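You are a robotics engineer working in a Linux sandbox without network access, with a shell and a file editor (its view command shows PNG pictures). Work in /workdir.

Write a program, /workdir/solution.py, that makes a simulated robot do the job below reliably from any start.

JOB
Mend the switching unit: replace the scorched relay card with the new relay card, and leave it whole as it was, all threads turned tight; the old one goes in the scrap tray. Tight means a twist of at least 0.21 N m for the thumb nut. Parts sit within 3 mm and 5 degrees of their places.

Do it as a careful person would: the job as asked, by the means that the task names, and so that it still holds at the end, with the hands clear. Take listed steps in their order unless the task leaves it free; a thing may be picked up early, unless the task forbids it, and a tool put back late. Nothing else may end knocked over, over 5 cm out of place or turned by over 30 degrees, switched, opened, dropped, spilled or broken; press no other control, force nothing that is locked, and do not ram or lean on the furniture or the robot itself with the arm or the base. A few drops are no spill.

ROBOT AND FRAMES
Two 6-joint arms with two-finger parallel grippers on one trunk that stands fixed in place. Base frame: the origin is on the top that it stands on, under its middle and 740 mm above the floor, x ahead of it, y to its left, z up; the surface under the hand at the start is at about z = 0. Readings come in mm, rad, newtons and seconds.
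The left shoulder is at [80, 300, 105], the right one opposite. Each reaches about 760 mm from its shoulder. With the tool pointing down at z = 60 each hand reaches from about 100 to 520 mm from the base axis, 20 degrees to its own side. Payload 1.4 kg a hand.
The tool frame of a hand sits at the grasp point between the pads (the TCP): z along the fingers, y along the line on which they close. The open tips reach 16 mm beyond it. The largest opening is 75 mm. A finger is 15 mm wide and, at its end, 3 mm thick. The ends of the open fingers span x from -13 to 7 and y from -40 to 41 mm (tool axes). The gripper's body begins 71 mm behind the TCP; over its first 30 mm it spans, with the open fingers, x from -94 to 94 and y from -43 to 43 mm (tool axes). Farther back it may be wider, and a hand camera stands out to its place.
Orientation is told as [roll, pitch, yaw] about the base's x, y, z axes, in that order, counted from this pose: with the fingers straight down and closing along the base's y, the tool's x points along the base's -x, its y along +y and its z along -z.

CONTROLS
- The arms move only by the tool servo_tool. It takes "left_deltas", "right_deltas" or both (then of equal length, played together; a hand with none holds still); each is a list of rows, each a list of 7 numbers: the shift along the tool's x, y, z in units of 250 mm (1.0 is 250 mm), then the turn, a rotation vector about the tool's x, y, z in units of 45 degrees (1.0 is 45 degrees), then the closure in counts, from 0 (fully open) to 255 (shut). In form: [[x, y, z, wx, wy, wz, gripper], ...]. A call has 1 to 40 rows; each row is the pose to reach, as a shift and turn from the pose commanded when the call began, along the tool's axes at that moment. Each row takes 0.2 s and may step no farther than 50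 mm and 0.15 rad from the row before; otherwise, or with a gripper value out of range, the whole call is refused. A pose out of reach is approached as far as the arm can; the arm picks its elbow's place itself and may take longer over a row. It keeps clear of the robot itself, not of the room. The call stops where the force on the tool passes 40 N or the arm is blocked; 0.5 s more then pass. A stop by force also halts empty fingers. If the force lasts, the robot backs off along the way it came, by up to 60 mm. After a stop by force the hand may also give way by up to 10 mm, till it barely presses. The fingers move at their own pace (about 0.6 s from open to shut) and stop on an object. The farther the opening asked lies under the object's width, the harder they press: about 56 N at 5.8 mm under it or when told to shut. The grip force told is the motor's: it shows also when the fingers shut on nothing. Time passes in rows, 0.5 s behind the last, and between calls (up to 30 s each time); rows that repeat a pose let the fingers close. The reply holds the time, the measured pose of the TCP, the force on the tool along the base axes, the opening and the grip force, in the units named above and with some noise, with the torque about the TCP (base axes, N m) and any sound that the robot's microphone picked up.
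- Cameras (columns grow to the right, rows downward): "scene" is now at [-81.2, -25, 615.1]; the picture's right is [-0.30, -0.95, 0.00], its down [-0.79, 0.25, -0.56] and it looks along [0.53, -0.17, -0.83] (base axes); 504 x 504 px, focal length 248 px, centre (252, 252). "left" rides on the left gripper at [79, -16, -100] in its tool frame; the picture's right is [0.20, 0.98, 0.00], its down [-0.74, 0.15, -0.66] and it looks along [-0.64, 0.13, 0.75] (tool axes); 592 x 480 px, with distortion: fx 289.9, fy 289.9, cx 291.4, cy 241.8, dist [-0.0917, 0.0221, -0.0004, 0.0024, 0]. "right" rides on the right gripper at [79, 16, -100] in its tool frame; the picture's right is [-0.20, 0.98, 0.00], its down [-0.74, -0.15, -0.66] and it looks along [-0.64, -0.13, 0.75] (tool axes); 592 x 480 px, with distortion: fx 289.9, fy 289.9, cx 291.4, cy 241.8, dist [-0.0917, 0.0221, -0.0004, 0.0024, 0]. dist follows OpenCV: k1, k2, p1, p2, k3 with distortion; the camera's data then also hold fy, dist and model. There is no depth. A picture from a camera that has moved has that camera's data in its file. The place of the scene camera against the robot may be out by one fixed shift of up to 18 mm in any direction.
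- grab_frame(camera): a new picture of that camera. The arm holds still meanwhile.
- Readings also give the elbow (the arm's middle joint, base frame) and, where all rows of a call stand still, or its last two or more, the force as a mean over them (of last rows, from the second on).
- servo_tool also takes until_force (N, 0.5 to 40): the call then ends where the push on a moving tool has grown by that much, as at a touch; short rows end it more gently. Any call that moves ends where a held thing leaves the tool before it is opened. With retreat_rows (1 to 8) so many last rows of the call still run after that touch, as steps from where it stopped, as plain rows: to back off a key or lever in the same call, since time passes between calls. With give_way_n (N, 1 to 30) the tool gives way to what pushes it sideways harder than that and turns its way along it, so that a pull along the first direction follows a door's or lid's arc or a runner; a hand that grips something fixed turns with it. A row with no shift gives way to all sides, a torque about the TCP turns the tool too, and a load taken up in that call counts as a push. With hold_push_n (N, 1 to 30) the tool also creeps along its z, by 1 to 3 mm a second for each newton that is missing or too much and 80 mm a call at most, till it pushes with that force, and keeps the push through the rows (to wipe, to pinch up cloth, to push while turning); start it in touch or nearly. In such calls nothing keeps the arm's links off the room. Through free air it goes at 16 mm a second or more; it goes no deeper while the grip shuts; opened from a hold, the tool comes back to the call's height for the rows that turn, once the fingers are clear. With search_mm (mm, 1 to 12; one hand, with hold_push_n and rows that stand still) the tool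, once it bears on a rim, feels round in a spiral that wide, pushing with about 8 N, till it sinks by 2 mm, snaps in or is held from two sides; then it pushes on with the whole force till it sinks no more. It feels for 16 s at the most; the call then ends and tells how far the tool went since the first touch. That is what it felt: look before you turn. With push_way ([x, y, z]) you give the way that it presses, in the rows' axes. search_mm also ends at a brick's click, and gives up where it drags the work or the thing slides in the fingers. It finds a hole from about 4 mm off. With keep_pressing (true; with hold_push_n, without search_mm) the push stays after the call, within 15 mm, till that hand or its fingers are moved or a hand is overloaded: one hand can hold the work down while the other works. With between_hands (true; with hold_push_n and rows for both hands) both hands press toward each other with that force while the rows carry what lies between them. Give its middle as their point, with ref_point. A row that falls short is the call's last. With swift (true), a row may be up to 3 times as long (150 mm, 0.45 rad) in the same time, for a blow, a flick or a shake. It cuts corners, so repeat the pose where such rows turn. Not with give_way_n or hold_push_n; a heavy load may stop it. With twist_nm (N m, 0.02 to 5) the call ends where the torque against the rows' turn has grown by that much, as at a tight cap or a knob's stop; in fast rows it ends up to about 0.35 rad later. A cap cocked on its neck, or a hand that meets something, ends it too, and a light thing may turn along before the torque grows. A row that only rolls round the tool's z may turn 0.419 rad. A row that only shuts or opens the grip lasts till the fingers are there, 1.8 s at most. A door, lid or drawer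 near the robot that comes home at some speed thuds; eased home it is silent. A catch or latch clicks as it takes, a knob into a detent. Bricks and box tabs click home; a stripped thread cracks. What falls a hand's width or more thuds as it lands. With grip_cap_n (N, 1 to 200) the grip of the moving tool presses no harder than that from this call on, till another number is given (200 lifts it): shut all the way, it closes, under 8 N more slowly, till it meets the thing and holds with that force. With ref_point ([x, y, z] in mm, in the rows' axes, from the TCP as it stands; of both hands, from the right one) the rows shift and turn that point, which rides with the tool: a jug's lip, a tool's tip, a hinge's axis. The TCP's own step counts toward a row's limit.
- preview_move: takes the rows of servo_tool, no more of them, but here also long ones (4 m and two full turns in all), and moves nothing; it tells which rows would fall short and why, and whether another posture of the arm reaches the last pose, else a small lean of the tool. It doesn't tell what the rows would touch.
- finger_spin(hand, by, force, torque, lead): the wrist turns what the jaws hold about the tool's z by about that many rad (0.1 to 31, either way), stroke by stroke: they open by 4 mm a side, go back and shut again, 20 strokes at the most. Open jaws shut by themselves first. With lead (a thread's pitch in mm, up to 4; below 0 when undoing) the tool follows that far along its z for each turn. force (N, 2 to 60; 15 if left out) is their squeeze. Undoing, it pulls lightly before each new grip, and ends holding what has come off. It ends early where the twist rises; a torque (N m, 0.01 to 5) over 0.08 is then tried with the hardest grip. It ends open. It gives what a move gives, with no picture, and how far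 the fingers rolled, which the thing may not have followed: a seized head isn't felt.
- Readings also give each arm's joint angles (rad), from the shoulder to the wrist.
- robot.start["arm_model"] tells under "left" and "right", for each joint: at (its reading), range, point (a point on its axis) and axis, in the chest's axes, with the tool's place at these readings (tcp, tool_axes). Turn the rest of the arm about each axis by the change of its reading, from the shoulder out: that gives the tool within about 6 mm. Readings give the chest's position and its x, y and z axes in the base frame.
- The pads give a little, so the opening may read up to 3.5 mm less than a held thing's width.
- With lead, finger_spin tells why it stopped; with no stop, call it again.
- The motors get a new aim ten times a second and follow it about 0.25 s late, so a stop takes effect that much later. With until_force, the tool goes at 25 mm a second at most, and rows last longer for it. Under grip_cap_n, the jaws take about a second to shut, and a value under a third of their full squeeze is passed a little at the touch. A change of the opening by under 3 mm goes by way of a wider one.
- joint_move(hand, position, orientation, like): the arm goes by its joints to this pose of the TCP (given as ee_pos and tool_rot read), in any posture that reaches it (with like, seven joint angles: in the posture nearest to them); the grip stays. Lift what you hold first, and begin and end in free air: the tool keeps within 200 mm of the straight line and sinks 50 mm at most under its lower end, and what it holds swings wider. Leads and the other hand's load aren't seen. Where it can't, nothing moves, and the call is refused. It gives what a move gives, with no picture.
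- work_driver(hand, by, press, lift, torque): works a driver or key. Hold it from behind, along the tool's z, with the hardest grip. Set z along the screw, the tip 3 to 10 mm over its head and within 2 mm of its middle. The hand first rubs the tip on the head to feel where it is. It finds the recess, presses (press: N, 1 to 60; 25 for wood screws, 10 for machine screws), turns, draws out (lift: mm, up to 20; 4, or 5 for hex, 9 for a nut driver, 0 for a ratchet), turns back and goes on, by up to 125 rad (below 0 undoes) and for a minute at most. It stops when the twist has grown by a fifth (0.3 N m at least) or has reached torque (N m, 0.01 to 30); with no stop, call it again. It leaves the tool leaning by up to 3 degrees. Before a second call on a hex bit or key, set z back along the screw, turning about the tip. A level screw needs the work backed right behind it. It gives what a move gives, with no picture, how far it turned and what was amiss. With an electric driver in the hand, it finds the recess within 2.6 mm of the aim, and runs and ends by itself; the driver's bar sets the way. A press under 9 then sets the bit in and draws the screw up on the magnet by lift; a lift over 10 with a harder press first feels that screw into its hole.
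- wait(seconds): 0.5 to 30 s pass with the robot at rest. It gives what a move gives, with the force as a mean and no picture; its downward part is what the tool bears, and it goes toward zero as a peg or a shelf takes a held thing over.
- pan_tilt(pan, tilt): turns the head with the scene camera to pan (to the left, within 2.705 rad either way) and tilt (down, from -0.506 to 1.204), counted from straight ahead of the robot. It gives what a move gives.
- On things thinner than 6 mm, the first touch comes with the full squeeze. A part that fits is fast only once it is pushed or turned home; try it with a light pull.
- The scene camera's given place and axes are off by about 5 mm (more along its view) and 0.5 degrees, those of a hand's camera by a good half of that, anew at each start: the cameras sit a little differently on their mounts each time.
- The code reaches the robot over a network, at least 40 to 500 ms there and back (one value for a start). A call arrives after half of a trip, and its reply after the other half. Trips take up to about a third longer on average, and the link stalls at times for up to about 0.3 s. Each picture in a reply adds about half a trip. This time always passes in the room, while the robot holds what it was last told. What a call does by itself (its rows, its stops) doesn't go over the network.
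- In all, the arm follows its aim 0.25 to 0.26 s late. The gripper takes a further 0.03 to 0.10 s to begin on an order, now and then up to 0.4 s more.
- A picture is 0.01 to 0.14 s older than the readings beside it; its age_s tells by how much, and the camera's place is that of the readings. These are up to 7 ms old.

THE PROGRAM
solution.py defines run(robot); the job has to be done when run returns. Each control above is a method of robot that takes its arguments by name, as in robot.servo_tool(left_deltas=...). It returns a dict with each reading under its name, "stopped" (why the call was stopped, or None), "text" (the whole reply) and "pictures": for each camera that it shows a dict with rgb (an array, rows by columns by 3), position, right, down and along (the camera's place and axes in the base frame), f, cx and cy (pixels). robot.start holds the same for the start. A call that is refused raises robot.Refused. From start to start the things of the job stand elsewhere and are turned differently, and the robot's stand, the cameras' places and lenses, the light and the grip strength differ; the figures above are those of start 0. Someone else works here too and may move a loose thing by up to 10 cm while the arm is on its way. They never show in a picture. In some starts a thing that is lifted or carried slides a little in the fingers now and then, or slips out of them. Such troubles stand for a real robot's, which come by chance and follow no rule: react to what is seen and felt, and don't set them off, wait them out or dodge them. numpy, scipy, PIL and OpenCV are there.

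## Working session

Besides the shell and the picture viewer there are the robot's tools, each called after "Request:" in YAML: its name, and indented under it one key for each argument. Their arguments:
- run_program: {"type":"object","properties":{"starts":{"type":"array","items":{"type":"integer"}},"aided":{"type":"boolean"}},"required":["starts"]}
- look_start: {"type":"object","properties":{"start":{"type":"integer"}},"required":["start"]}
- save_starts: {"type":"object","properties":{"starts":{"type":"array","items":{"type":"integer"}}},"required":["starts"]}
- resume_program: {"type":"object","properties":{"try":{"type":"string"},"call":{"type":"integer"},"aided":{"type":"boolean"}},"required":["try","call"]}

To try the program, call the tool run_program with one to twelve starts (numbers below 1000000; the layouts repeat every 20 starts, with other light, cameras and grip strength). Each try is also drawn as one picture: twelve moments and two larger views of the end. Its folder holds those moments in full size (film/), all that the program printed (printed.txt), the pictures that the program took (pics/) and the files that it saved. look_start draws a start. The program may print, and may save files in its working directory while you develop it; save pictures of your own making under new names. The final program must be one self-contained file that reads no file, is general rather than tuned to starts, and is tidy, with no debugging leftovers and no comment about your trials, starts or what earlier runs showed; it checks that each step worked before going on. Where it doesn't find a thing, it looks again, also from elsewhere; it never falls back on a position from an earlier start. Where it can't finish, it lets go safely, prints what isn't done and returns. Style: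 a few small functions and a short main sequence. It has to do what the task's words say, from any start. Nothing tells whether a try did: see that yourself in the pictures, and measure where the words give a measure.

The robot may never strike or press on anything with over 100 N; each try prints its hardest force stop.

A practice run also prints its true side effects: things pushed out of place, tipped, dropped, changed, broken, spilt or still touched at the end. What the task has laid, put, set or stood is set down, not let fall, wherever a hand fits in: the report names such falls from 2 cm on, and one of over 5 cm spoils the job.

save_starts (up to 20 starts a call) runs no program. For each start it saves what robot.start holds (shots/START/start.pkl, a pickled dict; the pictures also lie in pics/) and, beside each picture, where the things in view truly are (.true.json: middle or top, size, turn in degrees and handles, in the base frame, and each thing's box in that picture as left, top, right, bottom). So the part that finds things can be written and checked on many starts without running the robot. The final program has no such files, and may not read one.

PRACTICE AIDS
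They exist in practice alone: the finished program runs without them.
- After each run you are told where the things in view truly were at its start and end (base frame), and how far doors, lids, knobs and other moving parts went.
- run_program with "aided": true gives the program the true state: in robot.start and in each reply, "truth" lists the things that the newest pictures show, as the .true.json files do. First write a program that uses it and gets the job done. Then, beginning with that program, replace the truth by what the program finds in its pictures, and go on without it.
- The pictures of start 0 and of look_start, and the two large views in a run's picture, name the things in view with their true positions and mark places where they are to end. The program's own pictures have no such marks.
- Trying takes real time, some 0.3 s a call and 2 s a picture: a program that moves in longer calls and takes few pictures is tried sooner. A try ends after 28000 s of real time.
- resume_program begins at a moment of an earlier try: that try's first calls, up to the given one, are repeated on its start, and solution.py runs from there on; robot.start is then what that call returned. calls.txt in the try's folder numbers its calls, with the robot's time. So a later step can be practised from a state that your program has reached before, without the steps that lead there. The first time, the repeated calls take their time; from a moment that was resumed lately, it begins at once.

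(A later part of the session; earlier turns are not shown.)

```bash
cd /workdir/dev; cat p3_vision.py p3b_chart.py
```

```text
# ---------------------------------------------------------------- fitting shapes to pictures

OPPONENT = np.array([[0.25, 0.25, 0.25], [1, -1, 0], [0.4, 0.4, -0.8]], np.float32).T
HAZE = 0.35  # how much a clear thing veils what is behind it


class View:
    """One picture with its lens. Poses here are in the camera's frame."""

    def __init__(self, picture):
        self.rgb = np.asarray(picture["rgb"])
        self.tones = cv2.GaussianBlur(self.rgb.astype(np.float32), (0, 0), 0.6) @ OPPONENT
        self.K = np.array([[picture["f"], 0, picture["cx"]], [0, picture.get("fy", picture["f"]), picture["cy"]], [0, 0, 1]])
        self.dist = np.array(picture.get("dist", np.zeros(5)), float)
        self.told = pose(*picture["position"])
        self.told[:3, :3] = Rotation.from_matrix(np.c_[picture["right"], picture["down"], picture["along"]]).as_matrix()
        self.place, self.foreground = self.told, []
        self.shows_unit = self.shows_load = False

    def pixels(self, points):
        k1, k2, p1, p2, k3 = self.dist
        x, y = np.clip(points[:, :2] / np.maximum(points[:, 2:], 1e-3), -9, 9).T
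        r2 = x * x + y * y
        radial = 1 + r2 * (k1 + r2 * (k2 + r2 * k3))
        bent = np.c_[x * radial + 2 * p1 * x * y + p2 * (r2 + 2 * x * x), y * radial + p1 * (r2 + 2 * y * y) + 2 * p2 * x * y]
        return bent * np.diag(self.K)[:2] + self.K[:2, 2]

    def rays(self, pixels):
        flat = cv2.undistortPoints(np.array(pixels, float).reshape(-1, 1, 2), self.K, self.dist)[:, 0]
        return np.c_[flat, np.ones(len(flat))]

    def shows(self, pixels, margin=3):
        return np.all((pixels > margin) & (pixels < np.array(self.rgb.shape[1::-1]) - 1 - margin), axis=-1)

    def sample(self, pixels):
        pixels = pixels.astype(np.float32)
        return cv2.remap(self.tones, pixels[..., 0], pixels[..., 1], cv2.INTER_CUBIC, borderMode=cv2.BORDER_REPLICATE)

    def staged(self, scene):
        """Shapes with their poses in the base frame, as they stand before the camera behind the fingers."""
        return [(shape, inv(self.place) @ T) for shape, T in scene] + self.foreground

    def on_level(self, pixels, height):
        """Where the pixels' rays meet a level plane, in the base frame."""
        rays = self.rays(pixels) @ self.place[:3, :3].T
        return self.place[:3, 3] + rays * (height - self.place[2, 3]) / np.minimum(rays[:, 2:], -1e-3)


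def render(scene, rays):
    """Colour, shape number and piece number seen along each ray; scene lists (shape, pose)."""
    depth, colour = np.full(len(rays), 1e9), np.tile(np.array(BENCH, float), (len(rays), 1))
    owner, piece = np.full(len(rays), -1), np.full(len(rays), -1)
    for number, (shape, T) in sorted(enumerate(scene), key=lambda entry: entry[1][0].clear):
        reach, which = shape.cast(inv(T)[:3, 3], rays @ T[:3, :3])
        near = reach < depth
        colour[near] += (shape.colours[which[near]] - colour[near]) * (HAZE if shape.clear else 1)
        if number == 0 or not shape.clear:
            depth[near], owner[near], piece[near] = reach[near], number, which[near]
    return colour, owner, piece


def expected_edges(view, shape, T, others):
    """The outline points that should show as edges: points, pixels, normals, steps in tone and weights."""
    points, along, piece, weight = shape.outline(inv(T)[:3, 3])
    pixels = view.pixels(carry(T, points))
    normal = (view.pixels(carry(T, points + 0.2 * along)) - pixels)[:, ::-1] * [1, -1]
    weight = weight * np.clip(norm(normal) / 0.3, 0, 1)
    normal /= norm(normal)[:, None] + 1e-9
    keep = np.flatnonzero(view.shows(pixels) & (weight > 0.02))
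    step = np.zeros((len(points), 3))
    if len(keep):
        sides = [render([(shape, T)] + others, view.rays(pixels[keep] + way * normal[keep])) for way in (-1.5, 1.5)]
        own = [(owner == 0) & (which == piece[keep]) for _, owner, which in sides]
        step[keep] = (sides[1][0] - sides[0][0]) @ OPPONENT
        cover = np.min([s.cast(inv(P)[:3, 3], view.rays(pixels[keep]) @ P[:3, :3])[0]
                        for s, P in [(shape, T)] + others if s is shape or not s.clear], axis=0)
        keep = keep[(own[0] != own[1]) & (norm(step[keep]) > 12) & (cover > carry(T, points[keep])[:, 2] - 2)]
    return points[keep], pixels[keep], normal[keep], step[keep], weight[keep]


def edge_strength(view, pixels, normal, step, span):
    """For each point, how well the picture shows its step in tone at each whole pixel along its normal."""
    line = pixels[:, None] + np.arange(-span - 1, span + 2)[:, None] * normal[:, None]
    tones = np.mean([view.sample(line + k * (normal[:, ::-1] * [1, -1])[:, None]) for k in (-1, 0, 1)], axis=0)
    change = tones[:, 2:] - tones[:, :-2]
    strength = np.maximum(np.sum(change * (step / norm(step)[:, None])[:, None], 2), 0)
    return strength * (strength / (norm(change) + 1e-3)) / (0.4 * norm(step)[:, None] + 8)


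def best_guess(strength, slopes, weight, offset):
    """The change of pose, in units of its spread, that lays most of the points on edges."""
    random, span = np.random.default_rng(0), strength.shape[1] // 2
    rows = random.permutation(len(weight))[:250]
    strength, slopes, weight = np.minimum(strength[rows], 0.6), slopes[rows], weight[rows] / weight[rows].sum()
    best = np.zeros((1, slopes.shape[1]))
    for scatter in (1.0, 0.45, 0.25, 0.12, 0.06):
        blur = max(0.7, scatter * span / 10)
        table = ndimage.gaussian_filter1d(ndimage.maximum_filter1d(strength, 1 + 2 * int(blur), axis=1), blur, axis=1)
        tries = np.vstack([best, best[np.arange(1500) % len(best)] + scatter * random.normal(size=(1500, best.shape[1]))])
        columns = np.clip(np.rint(tries @ slopes.T).astype(int) + span, 0, 2 * span)
        score = table[np.arange(len(rows)), columns] @ weight - 0.003 * np.sum((tries + offset) ** 2, 1)
        best = tries[np.argsort(-score)[:25]]
    return best[0]


def nearest_edges(strength):
    """For each point the offset of the edge that lies nearest, and whether there is one."""
    span = strength.shape[1] // 2
    left, middle, right = strength[:, :-2], strength[:, 1:-1], strength[:, 2:]
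    offsets = np.arange(1 - span, span) + 0.5 * (right - left) / np.maximum(2 * middle - left - right, 1e-6)
    merit = np.where((middle >= left) & (middle > right) & (middle > 0.15), middle / (1 + (offsets / 2.5) ** 2), 0)
    column = merit.argmax(1)
    found = merit.max(1) > 0
    return np.where(found, offsets[np.arange(len(column)), column], span), found


class Fit:
    """A shape's pose in a view. spread tells how far the guess may be off, along and about the shape's own axes."""
    POINTS_PER_EDGE = 9  # so many points share their error

    def __init__(self, view, shape, guess, spread, others=(), searches=2):
        spread = np.diag(np.array(spread, float)) if np.ndim(spread) == 1 else spread
        self.pose, self.quality, self.count, self.information = guess, 0.0, 0, np.zeros((6, 6))
        state = np.zeros(6)
        for turn in range(searches + 3):
            points, pixels, normal, step, weight = expected_edges(view, shape, self.pose, list(others))
            if len(points) < 10:
                self.quality = 0.0
                return
            slopes = np.array([np.sum((view.pixels(carry(self.pose @ twist(d), points)) - pixels) * normal, 1)
                               for d in 0.01 * np.eye(6)]).T / 0.01
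            if turn < searches:
                narrow = 0.4 ** turn
                span = int(np.clip(2.5 * narrow * np.median(norm(slopes @ spread)), 5, 60))
                strength = edge_strength(view, pixels, normal, step, span)
                state += narrow * best_guess(strength, narrow * slopes @ spread, weight, 0 * state)
            else:
                offsets, found = nearest_edges(edge_strength(view, pixels, normal, step, 5))
                state = self.settle(state, slopes, spread, offsets, weight, found)
                self.debug = points, pixels, normal, offsets, found, weight
            self.pose = guess @ twist(spread @ state)

    def settle(self, state, slopes, spread, offsets, weight, found):
        """Robust least squares on the edges' offsets."""
        change, J = np.zeros(6), slopes @ spread
        for scale in (2.0, 1.2, 0.8, 0.6, 0.6):
            trust = weight * found / (1 + ((offsets - J @ change) / scale) ** 2) / self.POINTS_PER_EDGE
            change = np.linalg.solve(J.T * trust @ J + np.eye(6), J.T * trust @ offsets - state)
        good = found & (np.abs(offsets - J @ change) < 1.0)
        by_axis = (weight * good) @ slopes[:, :2] ** 2 / (weight @ slopes[:, :2] ** 2 + 1)
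        self.quality, self.count = min(weight[good].sum() / weight.sum(), 2 * by_axis.min()), int(good.sum())
        self.information = slopes.T * trust @ slopes
        return state + change


class Chart:
    """The bench from above, as one view shows it. Tint and light are counted against the bench's own green."""
    CELL = 3
    GRID = np.stack(np.meshgrid(np.arange(0, 630, CELL), np.arange(-660, 660, CELL), [0], indexing="ij"), -1)[:, :, 0]

    def __init__(self, view):
        self.view = view
        self.rays = carry(inv(view.place), self.GRID)
        pixels = view.pixels(self.rays.reshape(-1, 3)).reshape(*self.GRID.shape[:2], 2)
        self.tones, self.in_view = view.sample(pixels), view.shows(pixels)
        self.middle = view.on_level([view.K[:2, 2] * (1, 0.5 if view.foreground else 1)], 0)[0, :2].clip((60, -600), (570, 600))
        shade, hue = self.tones[..., 0], self.tones[..., 1:] / np.maximum(self.tones[..., :1], 1)
        green = (hue[..., 0] < -0.1) & (self.GRID[..., 0] < 400) & (np.abs(self.GRID[..., 1]) < 400)
        self.tint, self.light = hue - np.median(hue[green], axis=0), self.in_view * shade / np.median(shade[green])

    def cells(self, points):
        return np.rint((points[..., :2] - self.GRID[0, 0, :2]) / self.CELL).astype(np.int32)

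    def outline(self, shape, T):
        """The cells behind the shape's corners."""
        eye, points = self.view.place[:3, 3], carry(T, shape.corners)
        return self.cells(eye + (points - eye) * eye[2] / np.maximum(eye[2] - points[:, 2:], 20))

    def hidden(self, scene):
        mask = np.zeros(self.GRID.shape[:2], np.uint8)
        for shape, T in scene:
            cv2.fillConvexPoly(mask, cv2.convexHull(self.outline(shape, T)[:, ::-1].copy()), 1)
        return mask > 0

    def bare(self):
        return np.pad(ndimage.median_filter((norm(self.tint) < 0.15) & (self.light > 0.55), 3)[1:-1, 1:-1], 1)

    def tinted(self, tint):
        along, across = np.moveaxis(self.tint @ np.array([tint, (-tint[1], tint[0])]).T / norm(tint) ** 2, -1, 0)
        return (along > 0.5) & (np.abs(across) < 0.12 * (along + 1 / norm(tint))) & (self.light > 0.2)

    def patches(self, tint, scene):
        """The middles of the patches of this tint that lie outside the scene's shapes."""
        cells = self.tinted(tint) & ~ndimage.binary_dilation(self.hidden(scene), iterations=2)
        labels, count = ndimage.label(ndimage.uniform_filter(cells.astype(float), 7) > 0.35)
        return [self.GRID[labels == label + 1].mean(0) for label in range(count)]

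    def overlap(self, tint, scene):
        """How well the first shape of the scene and the patch of its tint cover each other."""
        near = ndimage.binary_dilation(self.hidden(scene[:1]), iterations=8) & self.in_view
        if not near.any():
            return 0
        owner, tinted = render(self.view.staged(scene), self.rays[near])[1], self.tinted(tint)[near]
        return np.sum(tinted & (owner == 0)) / (1 + np.sum(tinted & (owner < 0) | (owner == 0)))

    def sides(self):
        """How far the bench reaches to the right and to the left."""
        across = self.GRID[0, ndimage.binary_opening(self.bare(), iterations=2).sum(0) > 15, 1]
        return across.min(), across.max()

    def likeness(self, shape, whole, T):
        """For each cell, how much it looks as if the shape, a telling part of the whole, stood there, turned as in T."""
        outline, origin = self.outline(shape, T), self.cells(T[:3, 3])
        low, high = np.maximum(outline.min(0) - 4, 0), outline.max(0) + 5
        window = np.s_[low[0]:high[0], low[1]:high[1]]
        rays = self.rays[window]
        colour, owner, _ = render([(shape, inv(self.view.place) @ T)], rays.reshape(-1, 3))
        pattern = cv2.GaussianBlur(colour.reshape(rays.shape).astype(np.float32) @ OPPONENT, (0, 0), 1)
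        own = owner.reshape(rays.shape[:2]) == 0
        mask = own | ndimage.binary_dilation(own, iterations=4) & ~self.hidden([(whole, T)])[window]
        padded = cv2.copyMakeBorder(self.tones, origin[0] - low[0], high[0] - origin[0],
                                    origin[1] - low[1], high[1] - origin[1], cv2.BORDER_REFLECT)
        score = cv2.matchTemplate(padded, pattern, cv2.TM_CCOEFF_NORMED, mask=mask.astype(np.uint8))
        return np.where(np.abs(score) <= 1, score, 0)[:self.GRID.shape[0], :self.GRID.shape[1]]

    def candidates(self, shape, whole, poses, allowed, count=3):
        """The likeliest places of the shape as (likeness, pose), best first."""
        scores = np.array([self.likeness(shape, whole, T) for T in poses])
        best, found = scores.max(0) * allowed, []
        for _ in range(count):
            cell = np.unravel_index(best.argmax(), best.shape)
            T = poses[scores[:, cell[0], cell[1]].argmax()].copy()
            T[:2, 3] = self.GRID[cell][:2]
            found.append((best[cell], T))
            best[norm(self.GRID - self.GRID[cell]) < 25] = 0
        return found
```

```bash
cd /workdir/dev; cat p4_arm.py p5_hand.py
```

```text
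# ---------------------------------------------------------------- arms

JOINTS = [0, 1, 3, 4, 5, 6]
DOWN = pose(pitch=180)


class Trouble(Exception):
    """A step that could not be done."""


class Arm:
    """An arm's kinematics, with a model, learnt from sightings, of how its true pose departs from its readings."""
    SPREAD = np.r_[[11, 11, 3, 1.5, 1.5, 1], np.tile([1.5, 1.5, 1.5, 0.5, 0.5, 0.5], 6), [1, 1, 1, 2, 2, 4]]
    NOISE = np.array([0.8, 0.8, 0.6, 0.3, 0.3, 0.2])

    def __init__(self, model, chest):
        self.at, self.point, self.axis, limits = (np.array(model[key], float)[JOINTS] for key in ("at", "point", "axis", "range"))
        self.low, self.high = limits[:, 0] + 0.04, limits[:, 1] - 0.04
        self.chest, self.tool = pose(*chest), pose(*model["tcp"])
        self.tool[:3, :3] = Rotation.from_matrix(np.transpose(model["tool_axes"])).as_matrix()
        self.foot = carry(self.chest, self.point[0])[:2]
        self.normal, self.evidence = np.eye(len(self.SPREAD)), np.zeros(len(self.SPREAD))
        self.errors = np.zeros(len(self.SPREAD))
        self.last_seen, self.residue = np.zeros(6), np.zeros(6)

    def chain(self, q):
        """The pose that is read at these joint angles, and its slopes by each link's errors and by the joints."""
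        T, frames = self.chest, []
        for point, axis, angle in zip(self.point, self.axis, q - self.at):
            turn = twist(np.r_[point, np.degrees(angle) * axis])
            frames.append((T[:3, :3], carry(T, point)))
            turn[:3, 3] -= turn[:3, :3] @ point
            T = T @ turn
        T = T @ self.tool
        links = np.zeros((7, 6, 6))
        for link, (R, origin) in zip(links, frames + [(T[:3, :3], T[:3, 3])]):
            x, y, z = np.radians(T[:3, 3] - origin)
            link[:3, :3] = link[3:, 3:] = R
            link[:3, 3:] = np.array([[0, z, -y], [-z, 0, x], [y, -x, 0]]) @ R
        return T, np.hstack([*links, np.einsum("jab,jb->aj", links[:6, :, 3:], self.axis)])

    def read_pose(self, q):
        return self.chain(q)[0]

    def elbow(self, q):
        point = self.point[2]
        for origin, axis, angle in zip(self.point[1::-1], self.axis[1::-1], (q - self.at)[1::-1]):
            point = origin + Rotation.from_rotvec(angle * axis).apply(point - origin)
        return carry(self.chest, point)

    def departure(self, q, slopes):
        """The step from the read pose to the true one. Near the last sighting, what the model left over counts too."""
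        return slopes @ self.errors + self.residue * np.exp(-np.sum((q - self.last_seen) ** 2) / 0.5)

    def true_pose(self, q, read=None):
        T, slopes = self.chain(q)
        return moved(T if read is None else read, self.departure(q, slopes))

    def doubt(self, q):
        """Covariance of the true pose."""
        slopes = self.chain(q)[1] * self.SPREAD
        return slopes @ np.linalg.solve(self.normal, slopes.T) + np.diag(self.NOISE ** 2)

    def learn(self, q, read, seen, information):
        rows = self.chain(q)[1] * self.SPREAD
        weighted = rows.T @ inv(inv(information + 1e-6 * np.eye(6)) + np.diag(self.NOISE ** 2))
        self.normal += weighted @ rows
        self.evidence += weighted @ gap(read, seen)
        scaled = np.linalg.solve(self.normal, self.evidence)
        self.errors, self.last_seen, self.residue = scaled * self.SPREAD, q, gap(read, seen) - rows @ scaled

    def bearing(self, T):
        return np.degrees(np.arctan2(*(T[:2, 3] - self.foot)[::-1]))

    def solve(self, target, q=None):
        """Joint angles for a true pose, leaning the tool if need be, and by how much they miss (mm and degrees)."""
        weights = np.array([1, 1, 1, 0.3, 0.3, 0.6])
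        if q is None:
            bearing = self.bearing(target)
            q = np.radians([bearing * self.axis[0, 2], 17, 86, 75, 90, wrapped(yaw_of(target) - bearing) * self.axis[5, 2]])
        q = q.clip(self.low, self.high)
        for _ in range(40):
            T, slopes = self.chain(q)
            miss = gap(moved(T, self.departure(q, slopes)), target)
            J, free = slopes[:, -6:] * weights[:, None], np.ones(6, bool)
            for _ in range(3):
                step = np.radians(np.linalg.solve((J * free).T @ (J * free) + 1e-3 * np.eye(6), (J * free).T @ (miss * weights)))
                free &= ~((q <= self.low) & (step < 0) | (q >= self.high) & (step > 0))
            if np.abs(step).max() < 1e-4:
                break
            q = np.clip(q + step * min(1, 0.3 / np.abs(step).max()), self.low, self.high)
        return q, norm(miss)


class Hand:
    """One arm with its gripper and camera. Targets are true poses of the TCP.
    At its retreat the hand is out of the other's way and of the scene camera's sight, but still over the bench."""
    ROW_UNITS = np.array([250, 250, 250, 45, 45, 45])
    TRAVEL_LEVEL = STUD_TOP + 19

    def __init__(self, robot, side, bench_ends):
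        self.robot, self.side, self.sign = robot, side, 1 if side == "left" else -1
        self.arm = Arm(robot.start["arm_model"][side], robot.start["chest position"])
        self.reply, self.width, self.resting = robot.start, 75, False
        self.load, self.hold, self.trail, self.mishaps, self.heard = None, None, [], [], ""
        room = np.clip(self.arm.foot[1] + 170 * self.sign, bench_ends[0] + 170, bench_ends[1] - 170) - self.arm.foot[1]
        self.retreat = pose(*self.arm.foot, 170, np.degrees(np.arcsin(room / 230))) @ pose(230) @ DOWN
        view = View(robot.start["pictures"][side])
        self.mount = inv(Fit(view, self.fingers(), inv(view.told) @ self.read, [3, 2, 3, 0.3, 0.3, 0.3]).pose)

    def reading(self, name):
        return np.array(self.reply[f"{self.side}_{name}"])

    def fingers(self):
        return Shape(finger_pieces(self.reading("opening"), self.sign))

    @property
    def q(self):
        return self.reading("joint angles")[JOINTS]

    @property
    def read(self):
        return pose(*self.reading("ee_pos"), *np.degrees(self.reading("tool_rot"))[::-1]) @ DOWN

    @property
    def pose(self):
        return self.arm.true_pose(self.q, self.read)

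    def way(self, q0, q1, pace):
        """True poses, each with a posture near it, along a straight way that is bent round the arm's own foot."""
        A, B = self.arm.true_pose(q0), self.arm.true_pose(q1)
        step = gap(A, B)
        nearest = min(230, norm(A[:2, 3] - self.arm.foot), norm(B[:2, 3] - self.arm.foot))
        count = int(max(norm(step[:3]) / pace, norm(step[3:]) / 6, np.abs(q1 - q0)[[0, 5]].sum() / 0.12)) + 1
        for share in np.arange(1, count + 1) / count:
            q = q0 + share * (q1 - q0)
            T = self.arm.true_pose(q)
            T[:3, 3] = A[:3, 3] + share * step[:3]
            outward = T[:2, 3] - self.arm.foot
            T[:2, 3] = self.arm.foot + outward * max(1, nearest / norm(outward))
            yield T, q

    def play(self, path, widths=None, **options):
        """Follows read poses, as steps from the present one. Returns why the arm stopped early, if it did."""
        start, rows = self.read, []
        for A, B, width in zip([start] + path, path, widths or [self.width] * len(path)):
            way = gap(A, B)
            count = int(max(norm(way[:3]) / 48, norm(way[3:]) / 8.2) / (3 if options.get("swift") else 1)) + 1
            rows += [(moved(A, way * (k + 1) / count), width) for k in range(count)]
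        self.resting, self.width = False, rows[-1][1]
        for first in range(0, len(rows), 40):
            batch = rows[first:first + 40]
            deltas = [[*untwist(inv(start) @ T) / self.ROW_UNITS, round(255 * (1 - width / 75))] for T, width in batch]
            self.reply = self.robot.servo_tool(**{f"{self.side}_deltas": deltas}, **options)
            self.heard += str(self.reply.get("heard") or "")
            self.follow_load()
            if self.reply["stopped"]:
                break
            start = batch[-1][0]
        return self.reply["stopped"]

    def follow_load(self):
        if self.load:
            self.load.pose = self.pose @ self.hold
            if self.reading("opening") < 4:
                part, self.load = self.load, None
                part.lose("slipped out of the fingers")

    def move(self, *targets, pace=30, **options):
        postures = [self.q] + [self.arm.solve(T)[0] for T in targets]
        way = [point for q0, q1 in zip(postures, postures[1:]) for point in self.way(q0, q1, pace)]
        self.trail = [self.read] + [self.arm.read_pose(self.arm.solve(T, q)[0]) for T, q in way]
        return self.play(self.trail[1:], **options)

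    def fail(self, what, where=None):
        """Ends the step, and keeps the pose in mind so that the next try takes another."""
        self.mishaps.append(self.pose if where is None else where)
        raise Trouble(f"the {self.side} hand {what}")

    def pass_through(self, *targets, pace=30):
        """Moves through the targets. If the arm is held up, it backs off the way it came."""
        if self.move(*targets, pace=pace) or norm(gap(self.pose, targets[-1])[:3]) > 25:
            self.play(self.trail[np.argmin([norm(gap(self.read, T)) for T in self.trail])::-1][:7])
            self.fail("was held up on its way", targets[-1])

    def go(self, target, within=0.8, pace=15):
        """Moves through free air, and makes up for what the soft arm falls short by."""
        for _ in range(3):
            self.pass_through(target, pace=pace)
            if norm(gap(self.pose, target)) < within:
                break
        if norm(gap(self.pose, target)[:3]) > 9:
            self.fail("did not get to its place", target)

    def aloft(self, T):
        """The pose over T at which the fingers and their load pass over everything on the bench."""
        points = np.vstack([[0, 0, TIP]] + ([carry(self.hold, self.load.shape.corners)] if self.load else []))
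        return raised(T, self.TRAVEL_LEVEL - carry(T, points)[:, 2].min())

    def travel(self, target):
        """Goes up, then across to the pose aloft of the target."""
        self.pass_through(max(self.pose, self.aloft(self.pose), key=lambda T: T[2, 3]), self.aloft(target))

    def jaws(self, width, **options):
        self.play([self.read], [min(width, 75)], **options)

    def rest(self):
        if not self.resting:
            self.pass_through(self.aloft(self.pose), self.retreat)
            self.resting = True
```

```bash
cd /workdir/dev; cat p6_job.py
```

```text
# ---------------------------------------------------------------- the things of the job

class Thing:
    """Something on the bench. period is the turn after which it looks the same, berth how far the gripper keeps off."""

    def __init__(self, name, pieces, period=360, tint=None, clear=False, berth=4):
        self.name, self.period, self.tint, self.berth = name, period, tint, berth
        self.shape, self.pose = Shape(pieces, clear=clear), None

    def alike(self, T):
        return [T @ pose(yaw=yaw) for yaw in range(0, 360, self.period)]


class Part(Thing):
    """A part of the unit. seat is its pose in the unit, entry the height over it at which it is free,
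    and each grip gives the place of the fingertips, the tool's yaw and the part's width there."""

    def __init__(self, name, pieces, seat, entry, grips, **looks):
        super().__init__(name, pieces, **looks)
        self.seat, self.entry, self.grips, self.round = seat, entry, grips, self.period < 90
        self.spot, self.lost = None, False
        size = self.shape.corners.max(0)
        self.middle = (0, 0, 0.6 * size[2])
        self.footprint = box(np.linspace(-size[0], size[0], 3), np.linspace(-size[1], size[1], 9), (0,))

    @property
    def tipped(self):
        return tilt_of(self.pose) > 45

    def stood(self, spot, attitude, step):
        """The part in this attitude, resting on the spot and turned all round in steps of so many degrees."""
        turned = [spot @ pose(yaw=yaw) @ attitude for yaw in range(0, 360, step)]
        return [moved(T, spot[:3, 3] - [*carry(T, self.middle)[:2], carry(T, self.shape.corners)[:, 2].min()]) for T in turned]

    def offset(self, goal):
        """The part's step from the goal, or from the pose like it that lies nearest."""
        step = min((gap(T, self.pose) for T in self.alike(goal)), key=norm)
        return step * [1, 1, 1, 1, 1, not self.round]

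    def proud(self, goal):
        """How far the corner that is raised most stands over where it would be at the goal."""
        return np.max(carry(self.pose, self.shape.corners)[:, 2] - carry(goal, self.shape.corners)[:, 2])

    def lose(self, how):
        self.lost = True
        raise Trouble(f"the {self.name} {how}")


class Job:
    def __init__(self, robot):
        self.robot, self.chart = robot, Chart(View(robot.start["pictures"]["scene"]))
        self.sides = self.chart.sides()
        self.hands = [Hand(robot, side, self.sides) for side in ("left", "right")]
        self.unit = Thing("switching unit", unit_pieces())
        self.tray = Thing("scrap tray", tray_pieces(), period=180, tint=RED_TINT)
        self.leaflet = Thing("leaflet", leaflet_pieces(265), berth=20)
        ends = (("left", 1), ("right", -1))
        grips = [((0, 0, NUT_GRIP), yaw, 28.5) for yaw in range(0, 360, 30)]
        self.nuts = [Part(f"{side} thumb nut", nut_pieces(), pose(0, end * STUD_Y, 72), 16, grips, period=30, tint=RED_TINT)
                     for side, end in ends]
        grips = [((0, 45 * end, 0.7), -90 * end, 56) for _, end in ends]
        self.guard = Part("guard", guard_pieces(), pose(z=64), 24, grips, period=180, clear=True)
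        grips = [((0, 0, 13), yaw, 23.5) for yaw in (-90, 90)] + [((0, 0, 17), yaw, 38) for yaw in (0, 180)]
        self.plugs = [Part(f"{side} link plug", plug_pieces(), pose(0, end * 52, 37), 10, grips, period=180, tint=GREEN_TINT)
                      for side, end in ends]
        grips = [((2, 0, 11), yaw, 28) for yaw in (-90, 90)] + [((2, 0, 16.5), yaw, 53) for yaw in (0, 180)]
        self.old_card = Part("scorched relay card", card_pieces(scorched=True), pose(z=30), 9, grips)
        self.new_card = Part("new relay card", card_pieces(), pose(z=30), 9, grips)
        self.fitted = [self.old_card, *self.plugs, self.guard, *self.nuts]
        self.things = [self.unit, self.tray, self.leaflet, self.new_card, *self.fitted]

    def home(self, part):
        return self.unit.pose @ part.seat

    def seated(self, part):
        step = part.offset(self.home(part))
        return not part.lost and not self.holder(part) and norm(step[:2]) < 5 and abs(step[2]) < part.entry

    def holder(self, part):
        return next((hand for hand in self.hands if hand.load is part), None)

    def nearest_hand(self, T):
        return min(self.hands, key=lambda hand: norm(T[:2, 3] - hand.arm.foot))

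    def known(self, *but):
        return [thing for thing in self.things if thing.pose is not None and thing not in but]

    def scene(self, *but):
        return [(thing.shape, thing.pose) for thing in self.known(*but)]

    def rest(self, but=None):
        for hand in self.hands:
            if hand is not but:
                hand.rest()


# ---------------------------------------------------------------- seeing

def fit_thing(job, view, thing, guess, spread, searches=3):
    """Fits a thing from a guess in the base frame; the other things and the fingers may hide parts of it."""
    if np.ndim(spread) == 1:
        spread = axes_change(pose(*guess[:3, 3]), guess) * spread
    return Fit(view, thing.shape, inv(view.place) @ guess, spread, view.staged(job.scene(thing)), searches)


def sight(job, view, thing, spread, guesses=None, least=0.5):
    """Takes the thing's pose from the view, if it shows there. Where it fits badly, it is sought farther afield too."""
    found = []
    for widening, handicap in ((1, 0), (2.5, 0.08)):
        fits = [fit_thing(job, view, thing, guess, widening * np.array(spread)) for guess in guesses or [thing.pose]]
        found += [(fit.quality * (fit.count > 20) - handicap, view.place @ fit.pose) for fit in fits]
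        quality, seen = max(found, key=first)
        if quality > 0.7:
            break
    if quality > least:
        thing.pose = seen
    return quality > least


def look(job, hand):
    """Takes a picture with the hand's camera, and from it the hand's true pose and the pose of its load."""
    view = View(job.robot.grab_frame(camera=hand.side)["pictures"][hand.side])
    view.place, view.foreground = hand.pose @ hand.mount, [(hand.fingers(), inv(hand.mount))]
    if hand.load:
        spread = axes_change(hand.pose @ pose(z=10), hand.load.pose) * [2.5, 0.7, 2.5, 1, 4, 1]
        view.shows_load = sight(job, view, hand.load, spread, least=0.45)
        hand.hold = inv(hand.pose) @ hand.load.pose
    if job.unit.pose is not None:
        change = axes_change(pose(*hand.pose[:3, 3]), job.unit.pose)
        fit = fit_thing(job, view, job.unit, job.unit.pose, 1.3 * change @ np.linalg.cholesky(hand.arm.doubt(hand.q)))
        view.shows_unit = fit.quality > 0.45 and fit.count > 100
        if view.shows_unit:
            hand.arm.learn(hand.q, hand.read, job.unit.pose @ inv(hand.mount @ fit.pose), change.T @ fit.information @ change)
            view.place = hand.pose @ hand.mount
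            hand.follow_load()
    return view


def survey(job):
    """A chart of the bench from the scene camera, with the arms out of the way."""
    job.rest()
    view = View(job.robot.grab_frame(camera="scene")["pictures"]["scene"])
    if job.unit.pose is not None:
        fit = fit_thing(job, view, job.unit, job.unit.pose, [4, 4, 4, 0.2, 0.2, 0.2])
        if fit.quality > 0.6:
            view.place = job.unit.pose @ inv(fit.pose)
    job.chart = Chart(view)
    return job.chart


def look_at(job, thing, place, height):
    """A chart from so far over a place, by the hand that gets there most easily, if either does."""
    stands = [(abs(lean) / 2 + abs(shift) / 5, hand,
               moved(pose(*place[:3, 3], hand.arm.bearing(place) + turn, lean), (shift, 0, height)) @ DOWN)
              for hand in job.hands for turn in (0, -45, 45, -90, 90) for lean in (0, -20) for shift in (0, 50, -50)]
    cost, hand, stand = min(((cost + awkwardness(job, hand, thing, T, 60), hand, T) for cost, hand, T in stands), key=first)
    if cost > 2 * HARD:
        return None
    job.rest(but=hand)
    hand.width = 0 if hand.load else 75
    hand.travel(stand)
    hand.go(stand, within=5)
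    return Chart(look(job, hand))


def charts(job, thing):
    """Charts from the scene camera, then from the hands' cameras over the thing's last place and all over the bench."""
    places = [thing.pose[:2, 3]] if thing.pose is not None else []
    yield survey(job)
    for place in places + [(370, 0), (300, 170), (300, -170), (180, 0), (330, 350), (330, -350)]:
        if chart := look_at(job, thing, pose(*place), 150):
            yield chart


def likely_poses(job, chart, thing, shape, yaws):
    """Where a thing that stands on the bench seems to be, likeliest first."""
    allowed, place = chart.in_view & ~chart.hidden(job.scene(thing, job.old_card)), chart.middle
    for _ in range(2):
        found = chart.candidates(shape, thing.shape, [pose(*place, 0, yaw) for yaw in yaws], allowed)
        place = found[0][1][:2, 3] if found[0][0] > 0.3 else place
    return [T for likeness, T in found if likeness > 0.5]


def locate(job, thing, sources, shape=None, yaws=range(-90, 90, 10)):
    """Takes the pose of a large thing from the first of the charts that shows it."""
    for chart in sources:
        for thing.pose in likely_poses(job, chart, thing, shape or thing.shape, yaws):
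            sight(job, chart.view, thing, [8, 8, 0.01, 0.01, 0.01, 6], least=0.3)
            return True
    return False


def find(job, thing, shape=None):
    if not locate(job, thing, charts(job, thing), shape):
        raise Trouble(f"the {thing.name} is nowhere to be seen")


def find_things(job):
    job.robot.pan_tilt(pan=0, tilt=1.0)
    closed = unit_pieces() + placed(card_pieces(scorched=True), job.old_card.seat)
    closed = [piece for piece in closed if np.ptp(piece[0], axis=0).max() > 25]
    closed += [(carry(job.guard.seat, job.guard.shape.corners), (125, 130, 130), 0)]
    closed += [piece for nut in job.nuts for piece in placed(nut_pieces()[:1], nut.seat)]
    find(job, job.unit, Shape(closed))
    for part in job.fitted:
        part.pose = job.home(part)
    locate(job, job.leaflet, [job.chart], Shape(leaflet_pieces(15)), range(-44, 45, 2))
    for thing in (job.tray, job.new_card):
        find(job, thing)


def get_bearings(job, hand):
    """Shows the unit to a hand's camera from several sides, so that the arm's errors become known."""
    job.rest(but=hand)
    sightings = 0
    for x, y, yaw in ((0, 40, 0), (-20, 90, 80), (0, 70, -70), (-30, 20, -30), (0, 100, 30), (20, 60, 0)):
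        place = job.unit.pose @ pose(x, y * hand.sign)
        hand.travel(pose(*place[:3, 3], hand.arm.bearing(place) + (yaw + 20) * hand.sign) @ DOWN)
        hand.jaws(75)
        sightings += look(job, hand).shows_unit
        if sightings == 3:
            return
    raise Trouble(f"the {hand.side} hand's camera does not find the unit")


# ---------------------------------------------------------------- planning

Plan = namedtuple("Plan", "cost hand grip width goal")
HARD, HOPELESS = 45, 150  # the awkwardness beyond which another way is sought, and beyond which none is tried


def crowding(job, part, points):
    """How much too near the points come to the robot's posts, the bench's ends, the bench and the things on it."""
    posts = [((0, 0), 80)] + [(hand.arm.foot, 100) for hand in job.hands]
    shift = np.mean([hand.arm.errors[:2] for hand in job.hands], axis=0)
    cost = sum(2 * max(0, radius - norm(points[:, :2] - shift - post).min()) for post, radius in posts)
    cost += 2 * max(0, job.sides[0] + 35 - points[:, 1].min(), points[:, 1].max() + 35 - job.sides[1])
    cost += 4 * max(0, -points[:, 2].min())
    return cost + sum(4 * max(0, thing.berth - thing.shape.clearance(carry(inv(thing.pose), points))) for thing in job.known(part))


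def awkwardness(job, hand, part, T, width):
    """What speaks against a pose of the tool: it is hard to reach, it failed before, or the gripper has no room."""
    if tilt_of(T @ DOWN) > 42:
        return np.inf
    q, miss = hand.arm.solve(T)
    aloft = raised(T, max(0, hand.TRAVEL_LEVEL + 25 - T[2, 3]))
    reach = norm(hand.arm.read_pose(q)[:2, 3] - hand.arm.foot)
    cost = 10 * miss + 10 * hand.arm.solve(aloft, q)[1] + 10 * max(0, abs(q[5]) - 1.6)
    cost += max(0, 240 - reach) / 10 + max(0, reach - 400) / 30 + max(0, -hand.sign * hand.arm.bearing(T) - 72) / 2
    cost += 2 * max(0, job.sides[0] + 75 - hand.arm.elbow(q)[1], hand.arm.elbow(q)[1] + 75 - job.sides[1])
    cost += sum(max(0, 210 - norm(T[:2, 3] - other.retreat[:2, 3])) for other in job.hands if other is not hand)
    cost += sum(25 for mishap in hand.mishaps if norm(gap(mishap, T) * [1, 1, 0.2, 1, 1, 1]) < 20)
    return cost + crowding(job, part, carry(T, gripper_points(width + 14, hand.sign)))


def sweep(job, hand, part, grip, *ends):
    """How much too near the part swings to anything tall while it is carried from one pose to another."""
    postures = [hand.arm.solve(raised(T, hand.TRAVEL_LEVEL - T[2, 3]) @ grip)[0] for T in ends]
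    return crowding(job, part, np.vstack([carry(T @ inv(grip), part.footprint) for T, _ in hand.way(*postures, 30)]))


def grips_on(job, part):
    """The ways to hold the part, as (cost, hand, the tool's pose in the part's frame, width)."""
    if hand := job.holder(part):
        return [(0, hand, inv(hand.hold), float(hand.reading("opening")))]
    if part.tipped:
        return [(0, hand, pose(*part.middle, yaw, lean) @ DOWN @ pose(z=1 - TIP), width)
                for lean in range(0, 360, 18) for _, yaw, width in part.grips if yaw % 90 == 0 for hand in job.hands]
    threaded = part.round and job.seated(part)
    return [(abs(lean) / 4 + 8 * (tips[2] > 15), hand, raised(pose(*tips, yaw, lean), abs(lean) / 10) @ DOWN @ pose(z=-TIP), width)
            for lean in ((0,) if threaded else (0, -14, 14, -26, 26)) for tips, yaw, width in part.grips
            for hand in ([job.nearest_hand(part.pose)] if threaded else job.hands)]


def best_plan(job, part, start, goals):
    """The hand and grip that take the part from the start to one of the goals most easily."""
    best = Plan(np.inf, *[None] * 4)
    for cost, hand, grip, width in grips_on(job, part):
        cost += 2 * hand.resting
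        if cost < best.cost and (cost := cost + awkwardness(job, hand, part, start @ grip, width)) < best.cost:
            for goal in goals:
                total = cost + awkwardness(job, hand, part, goal @ grip, width) + norm(gap(start, goal)[3:]) / 45
                if total < best.cost and (total := total + sweep(job, hand, part, grip, start, goal)) < best.cost:
                    best = Plan(total, hand, grip, width, goal)
    return best


def feasible(part, plan):
    if plan.cost > HOPELESS:
        raise Trouble(f"there is no safe way to move the {part.name}")
    return plan


def free_spots(job, part):
    """Poses on the bare bench at which the part could be laid aside, best first."""
    chart, home, spots = job.chart, job.home(part), []
    taken = job.scene(part) + [(other.shape, other.spot) for other in job.fitted if other.spot is not None and other is not part]
< truncated lines 299-367 >
... 0.7, 0.7, 1] if job.seated(part) else [2.5, 2.5, 1.5, 2, 2, 2.5]):
        part.lose("is no longer where it was")
    deeper = 3 * (part is job.guard and job.seated(part))  # the guard is thin, and on its pillars there is room under it
    hand.go(raised(part.pose @ grip, -deeper), within=1, pace=8)


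def take_hold(job, hand, part, width):
    """Shuts the fingers on the part and lifts it slowly till it is free."""
    hand.jaws(0)
    try:
        if abs(hand.reading("opening") - width) > 4:
            hand.fail(f"did not get hold of the {part.name}")
        hand.load, hand.hold = part, inv(hand.pose) @ part.pose
        if not look(job, hand).shows_load:
            part.lose("does not lie right between the fingers")
        hand.go(raised(hand.pose, part.entry + 10), within=5, pace=5)
    except Trouble:
        let_go(hand)
        raise


def let_go(hand):
    hand.load = None
    hand.jaws(hand.reading("opening") + 16)
    hand.pass_through(raised(hand.pose, 30), pace=15)


def hover(job, hand, goal):
    """Holds the load over the goal, and looks how it lies in the fingers now."""
    if norm(hand.load.offset(goal) * [1, 1, 0, 1, 1, 1]) > 20:
        hand.travel(goal @ inv(hand.hold))
    hand.go(raised(goal, 38) @ inv(hand.hold), within=5)
    look(job, hand)


def lower(hand, goal):
    """Lowers the load till it rests on what is under it, and lets go."""
    part = hand.load
    hand.go(raised(goal, 7) @ inv(hand.hold), within=2, pace=10)
    for _ in range(3):
        before = part.pose[2, 3]
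        hand.move(raised(goal, -10) @ inv(hand.hold), pace=2.5, until_force=6)
        if part.pose[2, 3] < goal[2, 3] + 1.5 or part.pose[2, 3] > before - 1:
            break
    let_go(hand)


def set_down(job, hand, goal):
    """Stands the load at the goal, and sees that it stays there."""
    part = hand.load
    hover(job, hand, goal)
    lower(hand, goal)
    if not sight(job, look(job, hand), part, [3, 3, 2, 2, 2, 3], [pose(*part.pose[:2, 3], goal[2, 3], yaw_of(part.pose))]):
        part.lose("did not stay where it was put")


def lay_aside(job, part, goals=None):
    if not job.holder(part):
        if part.lost:
            recover(job, part)
        survey(job)
    choose_spot(job, part, goals)
    if part.round and job.seated(part):
        unscrew(job, part)
    plan = pick(job, part, part.alike(part.spot))
    set_down(job, plan.hand, plan.goal)


def check_tray(job, hand, over):
    hand.travel(over)
    tray, view = job.tray, look(job, hand)
    sight(job, view, tray, [6, 6, 1, 0.01, 0.01, 3], [tray.pose @ pose(y=y) for y in (0, -10, 10)])
    if Chart(view).overlap(tray.tint, [(tray.shape, tray.pose)] + job.scene(tray)) < 0.7:
        raise Trouble("the scrap tray is no longer where it was")


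def scrap(job, card):
    find(job, job.tray)
    beds = job.tray.alike(raised(job.tray.pose, TRAY_FLOOR))
    if job.seated(card) and close_look(job, card, beds) and abs(card.offset(job.home(card))[5]) > 90:
        job.new_card.seat = card.seat = card.seat @ pose(yaw=180)
    _, hand, _, _, goal = pick(job, card, beds)
    bed = inv(job.tray.pose) @ goal
    check_tray(job, hand, goal @ inv(hand.hold))
    set_down(job, hand, job.tray.pose @ bed)
    check_tray(job, hand, hand.pose)


def line_up(job, hand, goal):
    """Brings the load to just over its seat, by what the camera shows of both."""
    part = hand.load
    if norm(part.offset(goal)[:2]) > 10:
        hand.travel(goal @ inv(hand.hold))
    for height in (12, 0, 0, 0):
        hand.go(raised(goal, part.entry + height) @ inv(hand.hold), within=3 if height else 0.7)
        view = look(job, hand)
        if not (view.shows_unit and view.shows_load):
            hand.fail(f"does not see both the {part.name} and its seat")
        if not height and norm(part.offset(goal) * [1, 1, 0, 0.3, 0.3, 1]) < 0.8:
            break


def press_home(job, hand, goal):
    """Lowers the load into its seat; where it catches on a rim, it is eased round till it sinks. Tells whether it is in."""
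    part, hand.heard = hand.load, ""
    depth = 13 if part in job.plugs else 5
    hand.move(raised(goal, -depth) @ inv(hand.hold), pace=3)
    look(job, hand)
    if part.proud(goal) > 1.5 and "snap" not in hand.heard:
        middle = moved(hand.read, -part.offset(goal)[:2])
        hand.play([moved(middle, (2 + k / 5) * np.array([np.cos(k), np.sin(k)])) for k in range(14)] + [middle])
    hand.play([raised(hand.read, depth + part.offset(goal)[2] - 1)])
    look(job, hand)
    return "snap" in hand.heard if part in job.plugs else part.proud(goal) < 2.6


def put_in(job, part, short=0):
    """Brings the part into its seat, or to so far short of it."""
    home = job.home(part)
    _, hand, _, _, goal = pick(job, part, part.alike(home) if part.round else [home])
    for _ in range(4):
        line_up(job, hand, goal)
        if press_home(job, hand, raised(goal, short)):
            break
    else:
        hand.fail(f"cannot get the {part.name} into its seat")
    let_go(hand)
    if not sight(job, look(job, hand), part, [0.7, 0.7, 1.5, 2, 2, 2], [raised(goal, short), part.pose]):
        part.lose("did not stay in its seat")
    if part.proud(goal) > short + 2.8 or norm(part.offset(goal) * [1, 1, 0, 0, 0, 0.6]) > 2.8:
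        raise Trouble(f"the {part.name} does not sit right")


# ---------------------------------------------------------------- parts that were moved or have fallen

def landing(job, part, source, point):
    """Where a small thing rests that lies on the line from the source to a point of the bench."""
    ray = (point - source) / source[2]
    fall = min(source[2], *[shape.cast(carry(inv(T), source), ray[None] @ T[:3, :3])[0][0] for shape, T in job.scene(part)])
    return pose(*(source + (fall - 10) * ray)[:2], source[2] - fall, yaw_of(part.pose))


def traces(job, chart, part, near):
    """Where the chart hints at the part, nearest first."""
    if not part.tint:
        return likely_poses(job, chart, part, part.shape, range(0, 180, 10))
    patches = chart.patches(part.tint, job.scene(part, job.unit, job.guard, job.old_card, job.new_card))
    found = [landing(job, part, chart.view.place[:3, 3], patch) for patch in patches]
    return sorted(found, key=lambda T: norm(T[:2, 3] - near[:2, 3]))[:4]


def identify(job, chart, part, trace):
    """Takes the part's pose from a close view of the trace, whichever way up it lies."""
    if not part.tint:
        guesses = [trace @ pose(x, y, 0, yaw) for x in (0, -20, 20) for y in (0, -25, 25) for yaw in (0, 180)]
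        return sight(job, chart.view, part, [10, 10, 6, 7, 7, 9], guesses, 0.6)
    found = []
    for spot in traces(job, chart, part, trace)[:1]:
        for attitude in (pose(), pose(pitch=90), pose(pitch=180), pose(roll=90)):
            for guess in part.stood(spot, attitude, 30):
                fit = fit_thing(job, chart.view, part, guess, [5, 5, 2.5, 3, 3, 10])
                overlap = chart.overlap(part.tint, [(part.shape, chart.view.place @ fit.pose)] + job.scene(part))
                found += [(fit.quality + overlap, chart.view.place @ fit.pose)] * bool(min(fit.quality, overlap) > 0.5)
    if found:
        part.pose = max(found, key=first)[1]
    return bool(found)


def search(job, part):
    """Looks closely wherever a picture hints at the part, and where it would be had it fallen straight down."""
    last = part.pose
    below = [landing(job, part, raised(last, 10)[:3, 3], last[:3, 3] * (1, 1, 0)), job.home(part)] * (not part.tint)
    for chart in charts(job, part):
        for trace in traces(job, chart, part, last) + below:
            if (close := look_at(job, part, trace, 80)) and identify(job, close, part, trace):
                part.pose = min(part.alike(part.pose), key=lambda T: norm(gap(T, last)[3:]))
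                return
        below = []
    part.lose("is nowhere to be seen")


def turn_over(job, part):
    """Turns a tipped part most of a quarter turn toward upright, or else takes it to where there is room for that."""
    def turned(T, spots):
        turns = [T @ twist([0, 0, 0, x, y, 0]) for x, y in ((72, 0), (-72, 0), (0, 72), (0, -72))]
        return [goal for R in turns if tilt_of(R) < tilt_of(T) - 50 for spot in spots for goal in part.stood(spot, R, 45)]

    survey(job)
    spots = list(free_spots(job, part))[:30:3]
    plan = best_plan(job, part, part.pose, turned(part.pose, spots))
    if plan.cost > HARD:
        roomy = [T for spot in spots for T in part.stood(spot, part.pose, 45) if best_plan(job, part, T, turned(T, [spot])).cost < HARD]
        plan = min(plan, best_plan(job, part, part.pose, roomy), key=first)
    reach_round(job, part, feasible(part, plan))
    take_hold(job, plan.hand, part, plan.width)
    hover(job, plan.hand, plan.goal)
    lower(plan.hand, plan.goal)


def recover(job, part):
    """Finds the part again, and stands it upright if it has tipped over."""
    part.lost = True
    for _ in range(5):
        search(job, part)
        if not part.tipped:
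            part.lost = False
            return
        turn_over(job, part)
    part.lose("will not stand upright")


# ---------------------------------------------------------------- thumb nuts

THREAD, END, LEAD = 7.3, 105, 1.25 * 210 / 360  # a nut's travel, half a stroke in degrees and its travel in a stroke
TIGHT, WRIST_FRICTION = 0.21, 0.14  # N m


def on_nut(job, hand, nut, rise, turn):
    """The tool's pose on a nut that stands so far over its seat, turned so far from the middle of the wrist's range."""
    home = job.home(nut)
    return pose(*home[:2, 3], home[2, 3] + rise + NUT_GRIP + TIP, hand.arm.bearing(home) + turn) @ DOWN


def swing(job, hand, nut, rises, turns, step=21):
    """Read poses for a turn about the nut's axis."""
    count = int(np.ceil(abs(turns[1] - turns[0]) / step)) + 1
    return [hand.arm.read_pose(hand.arm.solve(on_nut(job, hand, nut, rise, turn))[0])
            for rise, turn in zip(np.linspace(*rises, count), np.linspace(*turns, count))][1:]


def swing_back(job, hand, nut, rise, pull, turn):
    """Eases off the pull along the stud, opens the fingers and turns back for the next stroke."""
    back = swing(job, hand, nut, (rise - pull,) * 2, (wrapped(yaw_of(hand.pose) - hand.arm.bearing(nut.pose)), turn))
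    hand.play([raised(hand.read, -pull)] * 2 + back, [0, 48] + [48] * len(back), swift=True)


def rise_of(job, hand, nut, turns):
    """How far the nut stands over its seat, as seen from the sides given."""
    job.rest(but=hand)
    hand.width = 48
    hand.travel(on_nut(job, hand, nut, 0, turns[0]))
    for turn in turns:
        hand.go(on_nut(job, hand, nut, 25, turn), within=4)
        if not sight(job, look(job, hand), nut, [0.7, 0.7, 4, 2, 2, 0.01], [raised(job.home(nut), THREAD / 2)]):
            nut.lose("is not on its stud")
    return max(0, nut.offset(job.home(nut))[2])


def grip_nut(job, hand, nut, rise, turn):
    hand.go(on_nut(job, hand, nut, rise, turn), within=1.5)
    hand.jaws(0)
    if abs(hand.reading("opening") - 28.5) > 4:
        let_go(hand)
        raise Trouble(f"the fingers did not get hold of the {nut.name}")


def unscrew(job, nut):
    """Turns the nut, stroke by stroke, till a light pull lifts it off its stud."""
    hand = job.nearest_hand(nut.pose)
    rise = rise_of(job, hand, nut, (END, -END))
    for _ in range(16):
        grip_nut(job, hand, nut, rise, -END)
        hand.play(swing(job, hand, nut, (rise, rise + LEAD), (-END, END)), swift=True)
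        rise, pull, before = min(rise + LEAD, THREAD + 0.5), 0, hand.pose[2, 3]
        if rise > THREAD:
            hand.play([raised(hand.read, height) for height in (5, 10, 15)])
            pull = 15 - (hand.pose[2, 3] - before)
            if pull < 7:
                hand.load, hand.hold = nut, inv(pose(z=NUT_GRIP + TIP) @ DOWN)
                return hand.go(on_nut(job, hand, nut, 28, END), within=4, pace=5)
        swing_back(job, hand, nut, rise, pull, -END)
    raise Trouble(f"the {nut.name} does not come off")


def bears_twist(hand):
    """Whether the gripped nut stands up to more than the twist that counts as tight."""
    hand.play([moved(hand.read, [0, 0, 0, 0, 0, -turn]) for turn in (4, 8, 8, 8)])
    return hand.reading("moment")[2] > TIGHT + WRIST_FRICTION


def screw_on(job, nut):
    """Sets the nut on its stud and turns it down, pressing lightly at first and slowly at the end, till it is tight."""
    if not job.seated(nut):
        put_in(job, nut, short=THREAD)
    hand, tight = job.nearest_hand(nut.pose), False
    rise = rise_of(job, hand, nut, (-END, END))
    for _ in range(15):
        grip_nut(job, hand, nut, rise, END)
        press, swift = 3 * (rise > THREAD - 1.5), rise > 1.8
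        stroke = swing(job, hand, nut, (rise - press, rise - press - LEAD), (END, -END), 21 if swift else 7)
        if hand.play(stroke, swift=swift, twist_nm=2 * TIGHT) and (tight := bears_twist(hand)):
            break
        rise = max(rise - LEAD, 0)
        swing_back(job, hand, nut, rise, -press, END)
    let_go(hand)
    if rise_of(job, hand, nut, (-60, 60)) > 1.5 or not tight:
        if tight:
            unscrew(job, nut)
        raise Trouble(f"the {nut.name} is not down tight")


# ---------------------------------------------------------------- the job

def steps_of(job):
    return [("finding the unit, the tray and the new card", find_things),
            *[(f"finding the {hand.side} hand's bearings", get_bearings, hand) for hand in job.hands],
            ("finding room for the guard", choose_spot, job.guard),
            *[(f"taking off the {part.name}", lay_aside, part) for part in (*job.nuts, job.guard, *job.plugs)],
            ("scrapping the scorched relay card", scrap, job.old_card),
            *[(f"putting in the {part.name}", put_in, part) for part in (job.new_card, *job.plugs, job.guard)],
            *[(f"screwing on the {nut.name}", screw_on, nut) for nut in job.nuts]]


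def clear_hands(job):
    for hand in job.hands:
        if part := hand.load:
            choose_spot(job, part)
            goals = part.stood(part.spot, part.pose, 45) if part.tipped else part.alike(part.spot)
            set_down(job, hand, pick(job, part, goals).goal)
    job.rest()


def persist(job, step, *what):
    """Does a step, starting it anew after a mishap, every other time with empty hands. Tells whether it is done."""
    for failures in range(8):
        try:
            if failures in (2, 4, 6):
                clear_hands(job)
            step(job, *what)
            return True
        except (Trouble, job.robot.Refused) as trouble:
            print(f"Mishap: {trouble}.")
    return False


def run(robot):
    job = Job(robot)
    steps = steps_of(job)
    while steps and persist(job, *steps[0][1:]):
        steps.pop(0)
    persist(job, clear_hands)
    print("Not done: " + "; ".join(step[0] for step in steps) if steps else "The switching unit is mended.")
```

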